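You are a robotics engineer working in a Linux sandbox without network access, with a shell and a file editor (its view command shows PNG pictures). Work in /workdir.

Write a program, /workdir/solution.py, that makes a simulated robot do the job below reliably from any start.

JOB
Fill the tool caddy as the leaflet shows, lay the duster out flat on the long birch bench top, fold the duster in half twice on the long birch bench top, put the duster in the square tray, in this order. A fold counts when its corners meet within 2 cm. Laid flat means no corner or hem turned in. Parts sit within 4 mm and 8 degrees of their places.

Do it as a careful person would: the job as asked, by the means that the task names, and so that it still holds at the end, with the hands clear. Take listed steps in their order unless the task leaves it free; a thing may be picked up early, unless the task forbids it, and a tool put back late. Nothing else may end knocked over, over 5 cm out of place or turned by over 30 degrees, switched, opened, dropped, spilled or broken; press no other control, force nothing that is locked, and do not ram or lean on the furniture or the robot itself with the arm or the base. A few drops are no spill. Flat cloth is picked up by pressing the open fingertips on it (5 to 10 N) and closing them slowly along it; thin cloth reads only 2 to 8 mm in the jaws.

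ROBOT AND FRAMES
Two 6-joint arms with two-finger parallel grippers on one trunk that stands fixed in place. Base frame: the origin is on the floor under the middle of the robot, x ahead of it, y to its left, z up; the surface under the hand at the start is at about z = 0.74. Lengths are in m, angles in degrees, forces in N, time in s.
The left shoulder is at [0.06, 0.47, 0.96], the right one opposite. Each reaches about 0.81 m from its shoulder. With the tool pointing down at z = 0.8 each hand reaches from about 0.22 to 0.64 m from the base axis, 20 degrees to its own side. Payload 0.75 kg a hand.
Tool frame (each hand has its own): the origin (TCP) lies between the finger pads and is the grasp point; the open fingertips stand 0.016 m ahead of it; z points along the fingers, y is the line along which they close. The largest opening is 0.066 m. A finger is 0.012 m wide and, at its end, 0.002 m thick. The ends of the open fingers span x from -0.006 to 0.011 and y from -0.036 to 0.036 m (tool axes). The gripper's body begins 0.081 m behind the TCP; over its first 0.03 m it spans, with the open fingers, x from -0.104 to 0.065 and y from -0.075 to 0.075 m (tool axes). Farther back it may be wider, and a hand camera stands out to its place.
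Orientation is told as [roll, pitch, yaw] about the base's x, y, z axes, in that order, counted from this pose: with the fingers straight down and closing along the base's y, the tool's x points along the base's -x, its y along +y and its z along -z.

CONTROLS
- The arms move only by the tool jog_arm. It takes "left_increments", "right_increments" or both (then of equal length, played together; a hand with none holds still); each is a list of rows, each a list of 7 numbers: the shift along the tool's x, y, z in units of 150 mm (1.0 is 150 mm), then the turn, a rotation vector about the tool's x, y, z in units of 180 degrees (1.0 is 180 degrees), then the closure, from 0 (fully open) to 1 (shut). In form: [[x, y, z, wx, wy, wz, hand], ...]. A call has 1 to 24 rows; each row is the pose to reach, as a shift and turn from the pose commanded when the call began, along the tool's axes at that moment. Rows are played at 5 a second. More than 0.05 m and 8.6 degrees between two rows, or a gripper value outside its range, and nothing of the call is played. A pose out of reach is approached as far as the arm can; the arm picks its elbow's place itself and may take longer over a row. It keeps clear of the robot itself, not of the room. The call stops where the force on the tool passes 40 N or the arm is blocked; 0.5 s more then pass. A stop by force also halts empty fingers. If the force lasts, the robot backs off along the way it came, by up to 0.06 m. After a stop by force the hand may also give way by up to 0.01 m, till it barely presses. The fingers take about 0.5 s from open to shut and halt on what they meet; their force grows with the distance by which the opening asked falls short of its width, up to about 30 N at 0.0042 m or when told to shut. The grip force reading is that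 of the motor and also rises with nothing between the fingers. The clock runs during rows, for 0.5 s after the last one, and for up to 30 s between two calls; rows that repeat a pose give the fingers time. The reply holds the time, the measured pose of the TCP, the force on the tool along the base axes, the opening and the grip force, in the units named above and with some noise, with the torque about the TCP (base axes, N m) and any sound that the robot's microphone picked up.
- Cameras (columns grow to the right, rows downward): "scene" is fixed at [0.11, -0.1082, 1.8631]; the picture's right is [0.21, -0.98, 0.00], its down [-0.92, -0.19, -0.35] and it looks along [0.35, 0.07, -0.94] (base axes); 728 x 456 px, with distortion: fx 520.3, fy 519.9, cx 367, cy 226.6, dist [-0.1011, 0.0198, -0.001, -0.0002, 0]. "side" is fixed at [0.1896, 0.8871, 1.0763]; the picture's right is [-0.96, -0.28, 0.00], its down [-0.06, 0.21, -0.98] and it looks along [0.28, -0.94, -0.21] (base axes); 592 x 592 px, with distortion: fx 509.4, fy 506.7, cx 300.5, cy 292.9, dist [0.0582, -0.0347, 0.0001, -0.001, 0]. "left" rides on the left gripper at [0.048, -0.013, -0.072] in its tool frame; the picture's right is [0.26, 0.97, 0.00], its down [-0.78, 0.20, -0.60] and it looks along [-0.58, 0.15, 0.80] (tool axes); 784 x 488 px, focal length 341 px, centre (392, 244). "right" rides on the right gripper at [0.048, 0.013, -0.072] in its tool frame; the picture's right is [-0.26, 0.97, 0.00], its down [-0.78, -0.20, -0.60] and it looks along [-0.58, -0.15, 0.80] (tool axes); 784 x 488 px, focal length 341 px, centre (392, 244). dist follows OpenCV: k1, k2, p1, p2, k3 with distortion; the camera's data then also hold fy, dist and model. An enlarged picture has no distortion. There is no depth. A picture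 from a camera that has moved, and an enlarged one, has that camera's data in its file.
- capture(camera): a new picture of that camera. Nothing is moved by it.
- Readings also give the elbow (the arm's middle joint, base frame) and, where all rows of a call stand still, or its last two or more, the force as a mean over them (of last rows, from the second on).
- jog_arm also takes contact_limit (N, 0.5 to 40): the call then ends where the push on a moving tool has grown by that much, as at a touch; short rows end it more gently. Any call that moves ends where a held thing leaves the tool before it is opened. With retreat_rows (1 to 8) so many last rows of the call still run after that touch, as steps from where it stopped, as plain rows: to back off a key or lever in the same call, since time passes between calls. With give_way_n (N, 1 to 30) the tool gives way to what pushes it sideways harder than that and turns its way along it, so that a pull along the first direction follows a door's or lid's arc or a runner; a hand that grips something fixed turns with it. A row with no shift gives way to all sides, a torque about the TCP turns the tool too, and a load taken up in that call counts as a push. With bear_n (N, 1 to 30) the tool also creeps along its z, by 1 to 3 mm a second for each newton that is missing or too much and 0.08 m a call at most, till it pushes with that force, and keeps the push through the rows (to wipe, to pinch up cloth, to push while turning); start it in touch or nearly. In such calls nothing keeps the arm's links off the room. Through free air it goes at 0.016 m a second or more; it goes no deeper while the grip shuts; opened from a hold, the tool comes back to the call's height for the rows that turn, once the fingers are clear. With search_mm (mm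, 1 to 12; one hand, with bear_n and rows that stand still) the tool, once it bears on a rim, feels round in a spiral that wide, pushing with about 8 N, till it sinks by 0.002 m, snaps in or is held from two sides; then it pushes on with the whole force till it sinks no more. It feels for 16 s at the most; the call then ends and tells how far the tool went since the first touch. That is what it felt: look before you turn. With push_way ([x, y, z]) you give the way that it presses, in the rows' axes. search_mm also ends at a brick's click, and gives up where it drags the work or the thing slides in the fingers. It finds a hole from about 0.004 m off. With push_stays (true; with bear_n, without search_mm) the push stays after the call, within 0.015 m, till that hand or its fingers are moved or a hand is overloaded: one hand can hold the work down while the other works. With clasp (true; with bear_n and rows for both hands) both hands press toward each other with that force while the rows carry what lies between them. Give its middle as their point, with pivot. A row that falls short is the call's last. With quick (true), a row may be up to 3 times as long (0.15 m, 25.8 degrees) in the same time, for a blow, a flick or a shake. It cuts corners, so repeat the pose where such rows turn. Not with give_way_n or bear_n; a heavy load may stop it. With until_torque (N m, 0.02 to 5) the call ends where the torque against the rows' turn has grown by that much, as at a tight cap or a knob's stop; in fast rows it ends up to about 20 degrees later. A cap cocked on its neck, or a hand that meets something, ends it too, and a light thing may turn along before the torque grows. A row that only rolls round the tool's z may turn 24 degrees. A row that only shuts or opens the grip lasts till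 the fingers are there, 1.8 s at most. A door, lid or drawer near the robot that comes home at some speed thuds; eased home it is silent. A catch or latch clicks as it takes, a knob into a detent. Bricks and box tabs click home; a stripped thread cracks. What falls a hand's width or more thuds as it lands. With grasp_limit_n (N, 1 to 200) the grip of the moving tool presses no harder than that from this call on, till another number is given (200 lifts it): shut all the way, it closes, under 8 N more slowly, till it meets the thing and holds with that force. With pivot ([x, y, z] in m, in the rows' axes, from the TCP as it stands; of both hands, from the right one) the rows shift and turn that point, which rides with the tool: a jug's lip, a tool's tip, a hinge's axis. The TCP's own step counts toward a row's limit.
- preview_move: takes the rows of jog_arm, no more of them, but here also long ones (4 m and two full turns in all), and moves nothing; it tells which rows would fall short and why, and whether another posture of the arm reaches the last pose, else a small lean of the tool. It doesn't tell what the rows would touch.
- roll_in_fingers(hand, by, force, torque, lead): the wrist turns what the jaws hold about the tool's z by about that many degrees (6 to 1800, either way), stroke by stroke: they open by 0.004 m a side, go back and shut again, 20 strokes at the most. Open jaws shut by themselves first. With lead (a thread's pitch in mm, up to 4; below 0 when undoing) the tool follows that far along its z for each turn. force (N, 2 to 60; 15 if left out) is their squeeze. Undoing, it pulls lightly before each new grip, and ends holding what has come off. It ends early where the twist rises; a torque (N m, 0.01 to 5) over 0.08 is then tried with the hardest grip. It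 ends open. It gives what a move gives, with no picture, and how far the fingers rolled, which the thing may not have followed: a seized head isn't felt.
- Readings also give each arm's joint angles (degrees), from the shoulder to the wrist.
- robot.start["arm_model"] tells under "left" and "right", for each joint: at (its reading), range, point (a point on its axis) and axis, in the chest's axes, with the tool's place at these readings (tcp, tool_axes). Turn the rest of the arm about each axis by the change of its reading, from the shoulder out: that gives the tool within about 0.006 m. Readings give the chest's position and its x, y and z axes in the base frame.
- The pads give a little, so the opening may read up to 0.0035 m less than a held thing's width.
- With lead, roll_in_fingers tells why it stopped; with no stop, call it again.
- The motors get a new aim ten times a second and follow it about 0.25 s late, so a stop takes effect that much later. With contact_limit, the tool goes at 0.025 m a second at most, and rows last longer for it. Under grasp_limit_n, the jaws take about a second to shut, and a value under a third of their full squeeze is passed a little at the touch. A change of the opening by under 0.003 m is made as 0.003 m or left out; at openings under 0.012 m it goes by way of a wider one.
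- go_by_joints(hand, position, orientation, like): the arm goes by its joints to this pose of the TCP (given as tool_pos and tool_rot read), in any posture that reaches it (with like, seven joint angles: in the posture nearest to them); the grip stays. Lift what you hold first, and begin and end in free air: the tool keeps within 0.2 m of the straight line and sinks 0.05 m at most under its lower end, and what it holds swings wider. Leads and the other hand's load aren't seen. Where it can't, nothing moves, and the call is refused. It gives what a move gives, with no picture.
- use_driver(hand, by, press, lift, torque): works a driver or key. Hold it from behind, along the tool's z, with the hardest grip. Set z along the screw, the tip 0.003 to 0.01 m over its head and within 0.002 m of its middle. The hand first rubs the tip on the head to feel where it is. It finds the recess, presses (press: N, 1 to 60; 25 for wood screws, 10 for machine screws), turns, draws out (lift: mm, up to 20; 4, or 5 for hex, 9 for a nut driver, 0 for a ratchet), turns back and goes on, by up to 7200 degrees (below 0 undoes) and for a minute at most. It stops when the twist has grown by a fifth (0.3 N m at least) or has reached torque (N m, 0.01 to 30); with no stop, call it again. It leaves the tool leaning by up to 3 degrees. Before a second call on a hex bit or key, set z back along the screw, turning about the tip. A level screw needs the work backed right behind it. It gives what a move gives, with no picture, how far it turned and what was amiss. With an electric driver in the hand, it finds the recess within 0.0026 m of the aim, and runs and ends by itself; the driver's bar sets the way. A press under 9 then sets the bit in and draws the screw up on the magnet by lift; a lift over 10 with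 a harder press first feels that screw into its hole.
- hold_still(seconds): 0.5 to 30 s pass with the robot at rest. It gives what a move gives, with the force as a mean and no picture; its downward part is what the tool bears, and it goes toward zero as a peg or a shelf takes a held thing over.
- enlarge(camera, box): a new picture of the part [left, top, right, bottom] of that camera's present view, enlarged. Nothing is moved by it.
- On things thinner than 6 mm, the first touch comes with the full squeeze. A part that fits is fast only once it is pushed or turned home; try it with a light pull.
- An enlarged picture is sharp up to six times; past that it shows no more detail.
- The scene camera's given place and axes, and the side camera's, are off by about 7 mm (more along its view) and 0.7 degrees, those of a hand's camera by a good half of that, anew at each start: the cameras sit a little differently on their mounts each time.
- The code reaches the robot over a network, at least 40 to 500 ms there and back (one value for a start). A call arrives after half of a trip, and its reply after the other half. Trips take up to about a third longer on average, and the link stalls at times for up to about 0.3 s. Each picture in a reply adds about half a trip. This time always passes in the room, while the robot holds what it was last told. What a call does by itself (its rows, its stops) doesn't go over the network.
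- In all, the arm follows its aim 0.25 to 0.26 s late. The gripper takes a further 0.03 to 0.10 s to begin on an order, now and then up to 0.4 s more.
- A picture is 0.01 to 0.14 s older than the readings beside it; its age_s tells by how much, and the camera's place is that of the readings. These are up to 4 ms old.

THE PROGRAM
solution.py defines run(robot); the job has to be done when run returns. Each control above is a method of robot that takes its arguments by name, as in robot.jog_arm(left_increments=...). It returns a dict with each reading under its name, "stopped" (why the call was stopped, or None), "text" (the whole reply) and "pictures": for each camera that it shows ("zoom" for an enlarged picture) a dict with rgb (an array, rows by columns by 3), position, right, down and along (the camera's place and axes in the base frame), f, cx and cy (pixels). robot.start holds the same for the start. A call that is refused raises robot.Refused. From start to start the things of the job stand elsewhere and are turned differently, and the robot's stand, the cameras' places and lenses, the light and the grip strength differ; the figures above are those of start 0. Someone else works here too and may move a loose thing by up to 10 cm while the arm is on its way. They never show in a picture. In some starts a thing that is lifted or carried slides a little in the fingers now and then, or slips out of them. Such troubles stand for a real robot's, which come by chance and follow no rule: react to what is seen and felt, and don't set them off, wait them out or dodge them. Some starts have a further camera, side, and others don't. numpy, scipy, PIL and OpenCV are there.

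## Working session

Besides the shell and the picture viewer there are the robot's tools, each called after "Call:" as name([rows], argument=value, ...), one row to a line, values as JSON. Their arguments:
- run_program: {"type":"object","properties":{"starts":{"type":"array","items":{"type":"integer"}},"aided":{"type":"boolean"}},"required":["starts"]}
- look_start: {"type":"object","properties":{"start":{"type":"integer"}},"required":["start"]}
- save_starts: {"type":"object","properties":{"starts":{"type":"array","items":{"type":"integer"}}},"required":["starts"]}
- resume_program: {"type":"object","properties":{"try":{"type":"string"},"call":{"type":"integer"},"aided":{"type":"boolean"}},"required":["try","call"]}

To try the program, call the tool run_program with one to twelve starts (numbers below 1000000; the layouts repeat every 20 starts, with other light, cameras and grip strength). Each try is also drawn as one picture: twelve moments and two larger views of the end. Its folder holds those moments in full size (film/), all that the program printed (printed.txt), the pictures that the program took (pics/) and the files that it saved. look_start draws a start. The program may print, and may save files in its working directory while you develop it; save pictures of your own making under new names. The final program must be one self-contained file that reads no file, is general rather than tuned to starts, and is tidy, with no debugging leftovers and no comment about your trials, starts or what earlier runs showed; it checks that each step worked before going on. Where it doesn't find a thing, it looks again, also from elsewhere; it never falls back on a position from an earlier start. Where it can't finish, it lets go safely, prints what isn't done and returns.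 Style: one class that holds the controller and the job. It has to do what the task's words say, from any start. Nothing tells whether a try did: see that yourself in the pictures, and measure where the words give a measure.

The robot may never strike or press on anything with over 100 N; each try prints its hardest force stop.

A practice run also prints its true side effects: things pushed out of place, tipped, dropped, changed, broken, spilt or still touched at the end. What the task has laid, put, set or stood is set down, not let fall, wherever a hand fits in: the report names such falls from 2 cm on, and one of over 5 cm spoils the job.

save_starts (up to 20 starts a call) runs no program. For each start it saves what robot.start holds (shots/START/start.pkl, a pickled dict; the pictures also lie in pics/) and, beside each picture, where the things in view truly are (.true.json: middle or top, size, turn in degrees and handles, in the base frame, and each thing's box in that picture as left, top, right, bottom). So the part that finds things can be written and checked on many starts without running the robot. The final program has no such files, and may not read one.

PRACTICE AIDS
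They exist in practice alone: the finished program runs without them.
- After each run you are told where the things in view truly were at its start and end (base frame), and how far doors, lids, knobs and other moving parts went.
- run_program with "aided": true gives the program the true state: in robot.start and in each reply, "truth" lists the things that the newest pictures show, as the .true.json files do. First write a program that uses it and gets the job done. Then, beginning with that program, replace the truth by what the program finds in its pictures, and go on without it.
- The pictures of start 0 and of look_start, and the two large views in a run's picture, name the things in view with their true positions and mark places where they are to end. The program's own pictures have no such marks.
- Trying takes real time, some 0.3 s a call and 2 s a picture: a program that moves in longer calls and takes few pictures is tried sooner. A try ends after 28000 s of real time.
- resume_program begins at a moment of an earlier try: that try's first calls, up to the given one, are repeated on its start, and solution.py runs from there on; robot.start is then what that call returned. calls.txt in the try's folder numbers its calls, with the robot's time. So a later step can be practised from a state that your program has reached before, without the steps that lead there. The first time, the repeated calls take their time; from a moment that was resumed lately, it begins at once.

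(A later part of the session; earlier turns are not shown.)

Call:
run_program(starts=[142,160,161,163,164,165,166,167,168,169,173,178], aided=true)

```text
start 142: the program ran to its end; ended at 2328 s after 987 calls; force stops 0; side effects: none; picture: runs/073_start142/film.png
truly, at the start (base frame, m): parts tube middle [0.402, 0.077, 0.783], turned -96.0 degrees; parts tube middle [0.425, -0.045, 0.754], turned 176.0 degrees; parts tube middle [0.346, 0.179, 0.783], turned -51.0 degrees; parts tube middle [0.319, 0.115, 0.783], turned -16.0 degrees; gear oil dropper middle [0.369, 0.024, 0.789], turned -145.0 degrees; round pin punch middle [0.38, 0.13, 0.791], turned -90.0 degrees; duster middle [0.437, -0.135, 0.757], its own corners [[0.537, -0.094, 0.741], [0.526, -0.177, 0.75], [0.338, -0.13, 0.742], [0.435, -0.046, 0.74]], 25% lying open; long birch bench top top [0.62, -0.16, 0.74], turned -90.0 degrees; square tray top [0.384, -0.454, 0.744], turned -87.0 degrees; caddy board middle [0.4, 0.13, 0.744], turned -90.0 degrees; tool caddy middle [0.485, 0.13, 0.766], turned -90.0 degrees
truly, at the end (base frame, m): parts tube middle [0.509, 0.185, 0.793], turned -91.0 degrees; parts tube middle [0.509, 0.13, 0.793], turned -42.0 degrees; parts tube middle [0.509, 0.073, 0.793], turned -80.0 degrees; parts tube middle [0.463, 0.185, 0.793], turned 16.0 degrees; gear oil dropper middle [0.463, 0.129, 0.799], turned -90.0 degrees; round pin punch middle [0.463, 0.073, 0.801], turned -59.0 degrees; duster middle [0.447, -0.172, 0.75], its own corners [[0.578, -0.29, 0.763], [0.492, -0.162, 0.742], [0.282, -0.051, 0.756], [0.378, -0.173, 0.748]], 37% lying open; long birch bench top top [0.62, -0.16, 0.74], turned -90.0 degrees; square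 tray top [0.385, -0.46, 0.744], turned -88.0 degrees; caddy board middle [0.4, 0.13, 0.744], turned -90.0 degrees; tool caddy middle [0.485, 0.13, 0.766], turned -90.0 degrees; square tray middle [0.385, -0.46, 0.752], turned -88.0 degrees

start 160: the program ran to its end; ended at 2462 s after 1046 calls; force stops 0; side effects: none; picture: runs/073_start160/film.png
truly, at the start (base frame, m): parts tube middle [0.394, 0.044, 0.783], turned 16.0 degrees; parts tube middle [0.456, 0.061, 0.783], turned 40.0 degrees; parts tube middle [0.456, 0.205, 0.783], turned 17.0 degrees; parts tube middle [0.387, 0.169, 0.783], turned -112.0 degrees; gear oil dropper middle [0.342, 0.16, 0.789], turned -168.0 degrees; round pin punch middle [0.43, 0.13, 0.791], turned -90.0 degrees; duster middle [0.494, -0.188, 0.756], its own corners [[0.578, -0.139, 0.741], [0.59, -0.223, 0.748], [0.405, -0.196, 0.741], [0.432, -0.128, 0.741]], 27% lying open; long birch bench top top [0.67, -0.16, 0.74], turned -90.0 degrees; square tray top [0.413, -0.469, 0.744], turned -93.0 degrees; tool caddy middle [0.535, 0.13, 0.766], turned -90.0 degrees; caddy board middle [0.45, 0.13, 0.744], turned -90.0 degrees
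truly, at the end (base frame, m): parts tube middle [0.559, 0.185, 0.793], turned 16.0 degrees; parts tube middle [0.559, 0.129, 0.793], turned 10.0 degrees; parts tube middle [0.557, 0.074, 0.793], turned -28.0 degrees; parts tube middle [0.513, 0.186, 0.793], turned -141.0 degrees; gear oil dropper middle [0.513, 0.129, 0.799], turned -90.0 degrees; round pin punch middle [0.513, 0.073, 0.801], turned -59.0 degrees; duster middle [0.434, -0.18, 0.742], its own corners [[0.295, -0.024, 0.749], [0.54, -0.096, 0.741], [0.569, -0.338, 0.744], [0.287, -0.305, 0.747]], 95% lying open; long birch bench top top [0.67, -0.16, 0.74], turned -90.0 degrees; square tray top [0.413, -0.469, 0.744], turned -93.0 degrees; square tray middle [0.413, -0.469, 0.752], turned -93.0 degrees; caddy board middle [0.45, 0.13, 0.744], turned -90.0 degrees; tool caddy middle [0.535, 0.13, 0.766], turned -90.0 degrees

start 161: the program ran to its end; ended at 2312 s after 975 calls; force stops 0; side effects: none; picture: runs/073_start161/film.png
truly, at the start (base frame, m): parts tube middle [0.434, 0.011, 0.783], turned -151.0 degrees; parts tube middle [0.343, -0.004, 0.783], turned -90.0 degrees; parts tube middle [0.396, 0.151, 0.783], turned -112.0 degrees; parts tube middle [0.347, 0.077, 0.783], turned -90.0 degrees; gear oil dropper middle [0.441, 0.16, 0.789], turned -109.0 degrees; round pin punch middle [0.43, 0.08, 0.791], turned -90.0 degrees; duster middle [0.527, -0.224, 0.756], its own corners [[0.594, -0.164, 0.741], [0.623, -0.238, 0.744], [0.456, -0.224, 0.741], [0.489, -0.137, 0.741]], 26% lying open; long birch bench top top [0.67, -0.21, 0.74], turned -90.0 degrees; square tray top [0.396, -0.528, 0.744], turned -92.0 degrees; caddy board middle [0.45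, 0.08, 0.744], turned -90.0 degrees; tool caddy middle [0.535, 0.08, 0.766], turned -90.0 degrees
truly, at the end (base frame, m): parts tube middle [0.558, 0.135, 0.793], turned -136.0 degrees; parts tube middle [0.557, 0.079, 0.793], turned -75.0 degrees; parts tube middle [0.559, 0.023, 0.793], turned -157.0 degrees; parts tube middle [0.513, 0.135, 0.793], turned -60.0 degrees; gear oil dropper middle [0.512, 0.08, 0.799], turned -89.0 degrees; round pin punch middle [0.512, 0.023, 0.801], turned -75.0 degrees; duster middle [0.37, -0.204, 0.744], its own corners [[0.409, -0.353, 0.746], [0.413, -0.36, 0.741], [0.474, -0.078, 0.741], [0.448, -0.078, 0.759]], 50% lying open; long birch bench top top [0.67, -0.21, 0.74], turned -90.0 degrees; square tray top [0.396, -0.528, 0.744], turned -92.0 degrees

start 163: the program ran to its end; ended at 2045 s after 951 calls; force stops 1, the hardest at 43 N; side effects: none; picture: runs/073_start163/film.png
truly, at the start (base frame, m): parts tube middle [0.401, 0.04, 0.783], turned -117.0 degrees; parts tube middle [0.375, -0.025, 0.783], turned -70.0 degrees; parts tube middle [0.382, 0.166, 0.783], turned -61.0 degrees; parts tube middle [0.374, 0.11, 0.783], turned 51.0 degrees; gear oil dropper middle [0.438, 0.118, 0.789], turned 41.0 degrees; round pin punch middle [0.43, 0.08, 0.791], turned -90.0 degrees; duster middle [0.439, -0.236, 0.758], its own corners [[0.489, -0.17, 0.741], [0.534, -0.237, 0.744], [0.353, -0.282, 0.741], [0.368, -0.16, 0.751]], 29% lying open; long birch bench top top [0.67, -0.21, 0.74], turned -90.0 degrees; square tray top [0.427, -0.499, 0.744], turned -82.0 degrees; caddy board middle [0.45, 0.08, 0.744], turned -90.0 degrees; tool caddy middle [0.535, 0.08, 0.766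], turned -90.0 degrees; square tray middle [0.427, -0.499, 0.752], turned -82.0 degrees
truly, at the end (base frame, m): parts tube middle [0.557, 0.136, 0.793], turned -163.0 degrees; parts tube middle [0.558, 0.08, 0.793], turned -86.0 degrees; parts tube middle [0.557, 0.025, 0.793], turned -17.0 degrees; parts tube middle [0.512, 0.137, 0.793], turned 66.0 degrees; gear oil dropper middle [0.51, 0.082, 0.799], turned 89.0 degrees; round pin punch middle [0.51, 0.025, 0.801], turned -30.0 degrees; duster middle [0.36, -0.195, 0.744], its own corners [[0.366, -0.05, 0.754], [0.353, -0.334, 0.743], [0.409, -0.346, 0.746], [0.436, -0.061, 0.749]], 43% lying open; long birch bench top top [0.67, -0.21, 0.74], turned -90.0 degrees; square tray top [0.427, -0.499, 0.744], turned -82.0 degrees

start 164: the program ran to its end; ended at 2464 s after 934 calls; force stops 0; side effects: none; picture: runs/073_start164/film.png
truly, at the start (base frame, m): parts tube middle [0.405, 0.023, 0.783], turned -36.0 degrees; parts tube middle [0.351, 0.062, 0.783], turned 54.0 degrees; parts tube middle [0.3, 0.126, 0.783], turned -140.0 degrees; parts tube middle [0.406, 0.171, 0.783], turned -21.0 degrees; gear oil dropper middle [0.312, 0.194, 0.789], turned 117.0 degrees; round pin punch middle [0.38, 0.13, 0.791], turned -90.0 degrees; duster middle [0.465, -0.205, 0.756], its own corners [[0.542, -0.164, 0.741], [0.552, -0.248, 0.743], [0.378, -0.19, 0.741], [0.427, -0.111, 0.741]], 26% lying open; long birch bench top top [0.62, -0.16, 0.74], turned -90.0 degrees; square tray top [0.381, -0.457, 0.744], turned -95.0 degrees; tool caddy middle [0.485, 0.13, 0.766], turned -90.0 degrees; caddy board middle [0.4, 0.13, 0.744], turned -90.0 degrees; square tray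 middle [0.381, -0.457, 0.752], turned -95.0 degrees
truly, at the end (base frame, m): parts tube middle [0.509, 0.186, 0.793], turned -52.0 degrees; parts tube middle [0.507, 0.131, 0.793], turned 68.0 degrees; parts tube middle [0.507, 0.074, 0.793], turned -96.0 degrees; parts tube middle [0.463, 0.187, 0.793], turned -61.0 degrees; gear oil dropper middle [0.462, 0.13, 0.799], turned 179.0 degrees; round pin punch middle [0.461, 0.075, 0.801], turned -62.0 degrees; duster middle [0.361, -0.16, 0.743], its own corners [[0.438, -0.025, 0.741], [0.413, -0.024, 0.744], [0.432, -0.296, 0.741], [0.425, -0.312, 0.741]], 50% lying open; long birch bench top top [0.62, -0.16, 0.74], turned -90.0 degrees; square tray top [0.381, -0.457, 0.744], turned -95.0 degrees; square tray middle [0.381, -0.457, 0.752], turned -95.0 degrees; caddy board middle [0.399, 0.132, 0.744], turned -91.0 degrees; tool caddy middle [0.484, 0.131, 0.766], turned -91.0 degrees

start 165: the program ran to its end; ended at 1038 s after 1442 calls; force stops 0; side effects: duster is still touched; picture: runs/073_start165/film.png
truly, at the start (base frame, m): parts tube middle [0.328, 0.06, 0.783], turned -164.0 degrees; parts tube middle [0.305, 0.149, 0.783], turned 73.0 degrees; parts tube middle [0.403, 0.177, 0.783], turned 77.0 degrees; parts tube middle [0.323, 0.103, 0.783], turned -95.0 degrees; gear oil dropper middle [0.295, 0.21, 0.789], turned -90.0 degrees; round pin punch middle [0.38, 0.13, 0.791], turned -90.0 degrees; duster middle [0.4, -0.104, 0.757], its own corners [[0.481, -0.07, 0.741], [0.482, -0.158, 0.746], [0.344, -0.078, 0.741], [0.351, -0.03, 0.747]], 25% lying open; long birch bench top top [0.62, -0.16, 0.74], turned -90.0 degrees; square tray top [0.387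, -0.446, 0.744], turned -87.0 degrees; caddy board middle [0.4, 0.13, 0.744], turned -90.0 degrees; tool caddy middle [0.485, 0.13, 0.766], turned -90.0 degrees
truly, at the end (base frame, m): parts tube middle [0.507, 0.185, 0.793], turned -135.0 degrees; parts tube middle [0.508, 0.13, 0.793], turned 74.0 degrees; parts tube middle [0.507, 0.074, 0.793], turned 56.0 degrees; parts tube middle [0.463, 0.185, 0.793], turned -64.0 degrees; gear oil dropper middle [0.463, 0.129, 0.799], turned 0.0 degrees; round pin punch middle [0.461, 0.073, 0.801], turned -60.0 degrees; duster middle [0.179, 0.183, 0.833], its own corners [[0.094, 0.239, 1.027], [0.178, 0.216, 0.769], [0.256, 0.077, 0.75], [0.19, 0.18, 0.765]], 19% lying open; long birch bench top top [0.62, -0.16, 0.74], turned -90.0 degrees; square tray top [0.387, -0.446, 0.744], turned -87.0 degrees; caddy board middle [0.4, 0.13, 0.744], turned -90.0 degrees

start 166: the program ran to its end; ended at 2055 s after 781 calls; force stops 0; side effects: duster is still touched; picture: runs/073_start166/film.png
truly, at the start (base frame, m): parts tube middle [0.314, 0.009, 0.783], turned -95.0 degrees; parts tube middle [0.426, -0.036, 0.753], turned 178.0 degrees; parts tube middle [0.378, 0.215, 0.783], turned -90.0 degrees; parts tube middle [0.367, 0.049, 0.783], turned -32.0 degrees; gear oil dropper middle [0.316, 0.17, 0.789], turned -140.0 degrees; round pin punch middle [0.38, 0.13, 0.791], turned -90.0 degrees; duster middle [0.41, -0.145, 0.757], its own corners [[0.466, -0.089, 0.741], [0.503, -0.16, 0.747], [0.332, -0.159, 0.741], [0.33, -0.105, 0.747]], 24% lying open; long birch bench top top [0.62, -0.16, 0.74], turned -90.0 degrees; square tray top [0.387, -0.447, 0.744], turned -95.0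 degrees; caddy board middle [0.4, 0.13, 0.744], turned -90.0 degrees; tool caddy middle [0.485, 0.13, 0.766], turned -90.0 degrees
truly, at the end (base frame, m): parts tube middle [0.508, 0.186, 0.793], turned -81.0 degrees; parts tube middle [0.508, 0.13, 0.793], turned 30.0 degrees; parts tube middle [0.507, 0.074, 0.793], turned -59.0 degrees; parts tube middle [0.462, 0.186, 0.793], turned -2.0 degrees; gear oil dropper middle [0.462, 0.131, 0.799], turned -90.0 degrees; round pin punch middle [0.46, 0.076, 0.801], turned -60.0 degrees; duster middle [0.258, 0.056, 0.826], its own corners [[0.201, 0.006, 0.781], [0.229, 0.142, 0.994], [0.323, 0.07, 0.751], [0.264, -0.027, 0.747]], 17% lying open; long birch bench top top [0.62, -0.16, 0.74], turned -90.0 degrees; square tray top [0.388, -0.452, 0.744], turned -97.0 degrees; caddy board middle [0.399, 0.132, 0.744], turned -91.0 degrees; tool caddy middle [0.484, 0.131, 0.766], turned -91.0 degrees; square tray middle [0.388, -0.452, 0.752], turned -97.0 degrees; caddy leaflet middle [0.807, -0.006, 0.873], turned -102.0 degrees

start 167: the program ran to its end; ended at 1939 s after 895 calls; force stops 0; side effects: none; picture: runs/073_start167/film.png
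truly, at the start (base frame, m): parts tube middle [0.443, 0.181, 0.783], turned -153.0 degrees; parts tube middle [0.352, 0.246, 0.783], turned -158.0 degrees; parts tube middle [0.395, 0.219, 0.783], turned -91.0 degrees; parts tube middle [0.331, 0.319, 0.783], turned -7.0 degrees; gear oil dropper middle [0.426, 0.307, 0.789], turned 170.0 degrees; round pin punch middle [0.43, 0.23, 0.791], turned -90.0 degrees; duster middle [0.395, -0.045, 0.755], its own corners [[0.454, 0.007, 0.741], [0.491, -0.063, 0.749], [0.304, -0.065, 0.741], [0.346, 0.037, 0.741]], 27% lying open; long birch bench top top [0.67, -0.06, 0.74], turned -90.0 degrees; square tray top [0.404, -0.341, 0.744], turned -84.0 degrees; caddy board middle [0.45, 0.23, 0.744], turned -90.0 degrees; tool caddy middle [0.535, 0.23, 0.766], turned -90.0 degrees
truly, at the end (base frame, m): parts tube middle [0.557, 0.286, 0.793], turned -140.0 degrees; parts tube middle [0.557, 0.231, 0.793], turned -159.0 degrees; parts tube middle [0.558, 0.174, 0.793], turned -107.0 degrees; parts tube middle [0.512, 0.286, 0.793], turned 8.0 degrees; gear oil dropper middle [0.513, 0.23, 0.799], turned -179.0 degrees; round pin punch middle [0.512, 0.174, 0.801], turned -75.0 degrees; duster middle [0.43, -0.051, 0.742], its own corners [[0.304, -0.217, 0.744], [0.583, -0.174, 0.741], [0.564, 0.105, 0.742], [0.29, 0.054, 0.753]], 93% lying open; long birch bench top top [0.67, -0.06, 0.74], turned -90.0 degrees; square tray top [0.405, -0.344, 0.744], turned -86.0 degrees; square tray middle [0.405, -0.344, 0.752], turned -86.0 degrees; caddy board middle [0.45, 0.23, 0.744], turned -90.0 degrees; tool caddy middle [0.535, 0.23, 0.766], turned -90.0 degrees

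start 168: the program ran to its end; ended at 2070 s after 859 calls; force stops 0; side effects: none; picture: runs/073_start168/film.png
truly, at the start (base frame, m): parts tube middle [0.401, -0.006, 0.783], turned 46.0 degrees; parts tube middle [0.343, -0.087, 0.753], turned 0.0 degrees; parts tube middle [0.346, 0.003, 0.783], turned -117.0 degrees; parts tube middle [0.382, 0.097, 0.783], turned 54.0 degrees; gear oil dropper middle [0.375, 0.147, 0.789], turned 102.0 degrees; round pin punch middle [0.43, 0.08, 0.791], turned -90.0 degrees; duster middle [0.524, -0.227, 0.756], its own corners [[0.589, -0.19, 0.741], [0.619, -0.264, 0.745], [0.446, -0.213, 0.741], [0.498, -0.139, 0.741]], 25% lying open; long birch bench top top [0.67, -0.21, 0.74], turned -90.0 degrees; square tray top [0.413, -0.492, 0.744], turned -94.0 degrees; caddy board middle [0.45, 0.08, 0.744], turned -90.0 degrees; tool caddy middle [0.535, 0.08, 0.766], turned -90.0 degrees
truly, at the end (base frame, m): parts tube middle [0.559, 0.136, 0.793], turned 71.0 degrees; parts tube middle [0.559, 0.08, 0.793], turned -90.0 degrees; parts tube middle [0.558, 0.024, 0.793], turned -148.0 degrees; parts tube middle [0.513, 0.136, 0.793], turned 85.0 degrees; gear oil dropper middle [0.513, 0.08, 0.799], turned 180.0 degrees; round pin punch middle [0.512, 0.024, 0.801], turned -30.0 degrees; duster middle [0.299, -0.217, 0.744], its own corners [[0.38, -0.372, 0.741], [0.311, -0.327, 0.743], [0.299, -0.056, 0.741], [0.391, -0.097, 0.753]], 50% lying open; long birch bench top top [0.67, -0.21, 0.74], turned -90.0 degrees; square tray top [0.413, -0.492, 0.744], turned -94.0 degrees

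start 169: the program ran to its end; ended at 1326 s after 3151 calls; force stops 0; side effects: duster on the floor; picture: runs/073_start169/film.png
truly, at the start (base frame, m): parts tube middle [0.403, 0.04, 0.783], turned 117.0 degrees; parts tube middle [0.352, -0.028, 0.783], turned 76.0 degrees; parts tube middle [0.428, 0.165, 0.783], turned -90.0 degrees; parts tube middle [0.362, 0.103, 0.783], turned -80.0 degrees; gear oil dropper middle [0.345, 0.16, 0.789], turned -90.0 degrees; round pin punch middle [0.43, 0.08, 0.791], turned -90.0 degrees; duster middle [0.467, -0.222, 0.756], its own corners [[0.545, -0.195, 0.741], [0.556, -0.277, 0.752], [0.388, -0.206, 0.741], [0.409, -0.164, 0.742]], 24% lying open; long birch bench top top [0.67, -0.21, 0.74], turned -90.0 degrees; square tray top [0.422, -0.509, 0.744], turned -84.0 degrees; caddy board middle [0.45, 0.08, 0.744], turned -90.0 degrees; tool caddy middle [0.535, 0.08, 0.766], turned -90.0 degrees
truly, at the end (base frame, m): parts tube middle [0.557, 0.137, 0.793], turned 57.0 degrees; parts tube middle [0.557, 0.081, 0.793], turned 90.0 degrees; parts tube middle [0.558, 0.023, 0.793], turned -44.0 degrees; parts tube middle [0.513, 0.135, 0.793], turned -64.0 degrees; gear oil dropper middle [0.512, 0.08, 0.799], turned 1.0 degrees; round pin punch middle [0.512, 0.025, 0.801], turned -90.0 degrees; duster middle [0.287, -0.413, 0.014], its own corners [[0.345, -0.571, 0.005], [0.222, -0.495, 0.007], [0.205, -0.312, 0.012], [0.26, -0.479, 0.001]], 28% lying open; long birch bench top top [0.67, -0.21, 0.74], turned -90.0 degrees; square tray top [0.422, -0.509, 0.744], turned -84.0 degrees

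start 173: the program ran to its end; ended at 2185 s after 881 calls; force stops 1, the hardest at 42 N; side effects: none; picture: runs/073_start173/film.png
truly, at the start (base frame, m): parts tube middle [0.44, 0.104, 0.783], turned -70.0 degrees; parts tube middle [0.365, 0.061, 0.783], turned -9.0 degrees; parts tube middle [0.455, 0.221, 0.783], turned 105.0 degrees; parts tube middle [0.365, 0.106, 0.783], turned 90.0 degrees; gear oil dropper middle [0.34, 0.234, 0.789], turned 2.0 degrees; round pin punch middle [0.43, 0.18, 0.791], turned -90.0 degrees; duster middle [0.424, -0.133, 0.758], its own corners [[0.506, -0.075, 0.741], [0.517, -0.161, 0.748], [0.333, -0.16, 0.743], [0.399, -0.049, 0.741]], 27% lying open; long birch bench top top [0.67, -0.11, 0.74], turned -90.0 degrees; square tray top [0.425, -0.406, 0.744], turned -85.0 degrees; tool caddy middle [0.535, 0.18, 0.766], turned -90.0 degrees; caddy board middle [0.45, 0.18, 0.744], turned -90.0 degrees
truly, at the end (base frame, m): parts tube middle [0.557, 0.236, 0.793], turned -71.0 degrees; parts tube middle [0.558, 0.18, 0.793], turned 36.0 degrees; parts tube middle [0.557, 0.125, 0.793], turned 150.0 degrees; parts tube middle [0.512, 0.236, 0.793], turned 104.0 degrees; gear oil dropper middle [0.512, 0.181, 0.799], turned 0.0 degrees; round pin punch middle [0.511, 0.125, 0.801], turned -61.0 degrees; duster middle [0.416, -0.408, 0.748], its own corners [[0.463, -0.327, 0.753], [0.47, -0.329, 0.751], [0.466, -0.32, 0.752], [0.454, -0.32, 0.753]], 26% lying open; long birch bench top top [0.67, -0.11, 0.74], turned -90.0 degrees; square tray top [0.425, -0.406, 0.744], turned -85.0 degrees

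start 178: the program ran to its end; ended at 2101 s after 906 calls; force stops 0; side effects: none; picture: runs/073_start178/film.png
truly, at the start (base frame, m): parts tube middle [0.334, -0.035, 0.783], turned -153.0 degrees; parts tube middle [0.433, 0.136, 0.783], turned 107.0 degrees; parts tube middle [0.506, -0.036, 0.783], turned -27.0 degrees; parts tube middle [0.338, 0.042, 0.783], turned -116.0 degrees; gear oil dropper middle [0.37, 0.123, 0.789], turned -20.0 degrees; round pin punch middle [0.43, 0.08, 0.791], turned -90.0 degrees; duster middle [0.431, -0.13, 0.755], its own corners [[0.532, -0.115, 0.741], [0.51, -0.195, 0.742], [0.354, -0.085, 0.741], [0.46, -0.036, 0.756]], 28% lying open; long birch bench top top [0.67, -0.21, 0.74], turned -90.0 degrees; square tray top [0.394, -0.496, 0.744], turned -92.0 degrees; caddy board middle [0.45, 0.08, 0.744], turned -90.0 degrees; tool caddy middle [0.535, 0.08, 0.766], turned -90.0 degrees
truly, at the end (base frame, m): parts tube middle [0.558, 0.136, 0.793], turned -138.0 degrees; parts tube middle [0.559, 0.08, 0.793], turned 137.0 degrees; parts tube middle [0.557, 0.024, 0.793], turned -12.0 degrees; parts tube middle [0.512, 0.137, 0.793], turned -86.0 degrees; gear oil dropper middle [0.513, 0.079, 0.799], turned 0.0 degrees; round pin punch middle [0.511, 0.024, 0.801], turned -90.0 degrees; duster middle [0.376, -0.182, 0.743], its own corners [[0.467, -0.305, 0.745], [0.426, -0.029, 0.75], [0.436, -0.045, 0.741], [0.435, -0.323, 0.756]], 49% lying open; long birch bench top top [0.67, -0.21, 0.74], turned -90.0 degrees; square tray top [0.394, -0.496, 0.744], turned -92.0 degrees
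```

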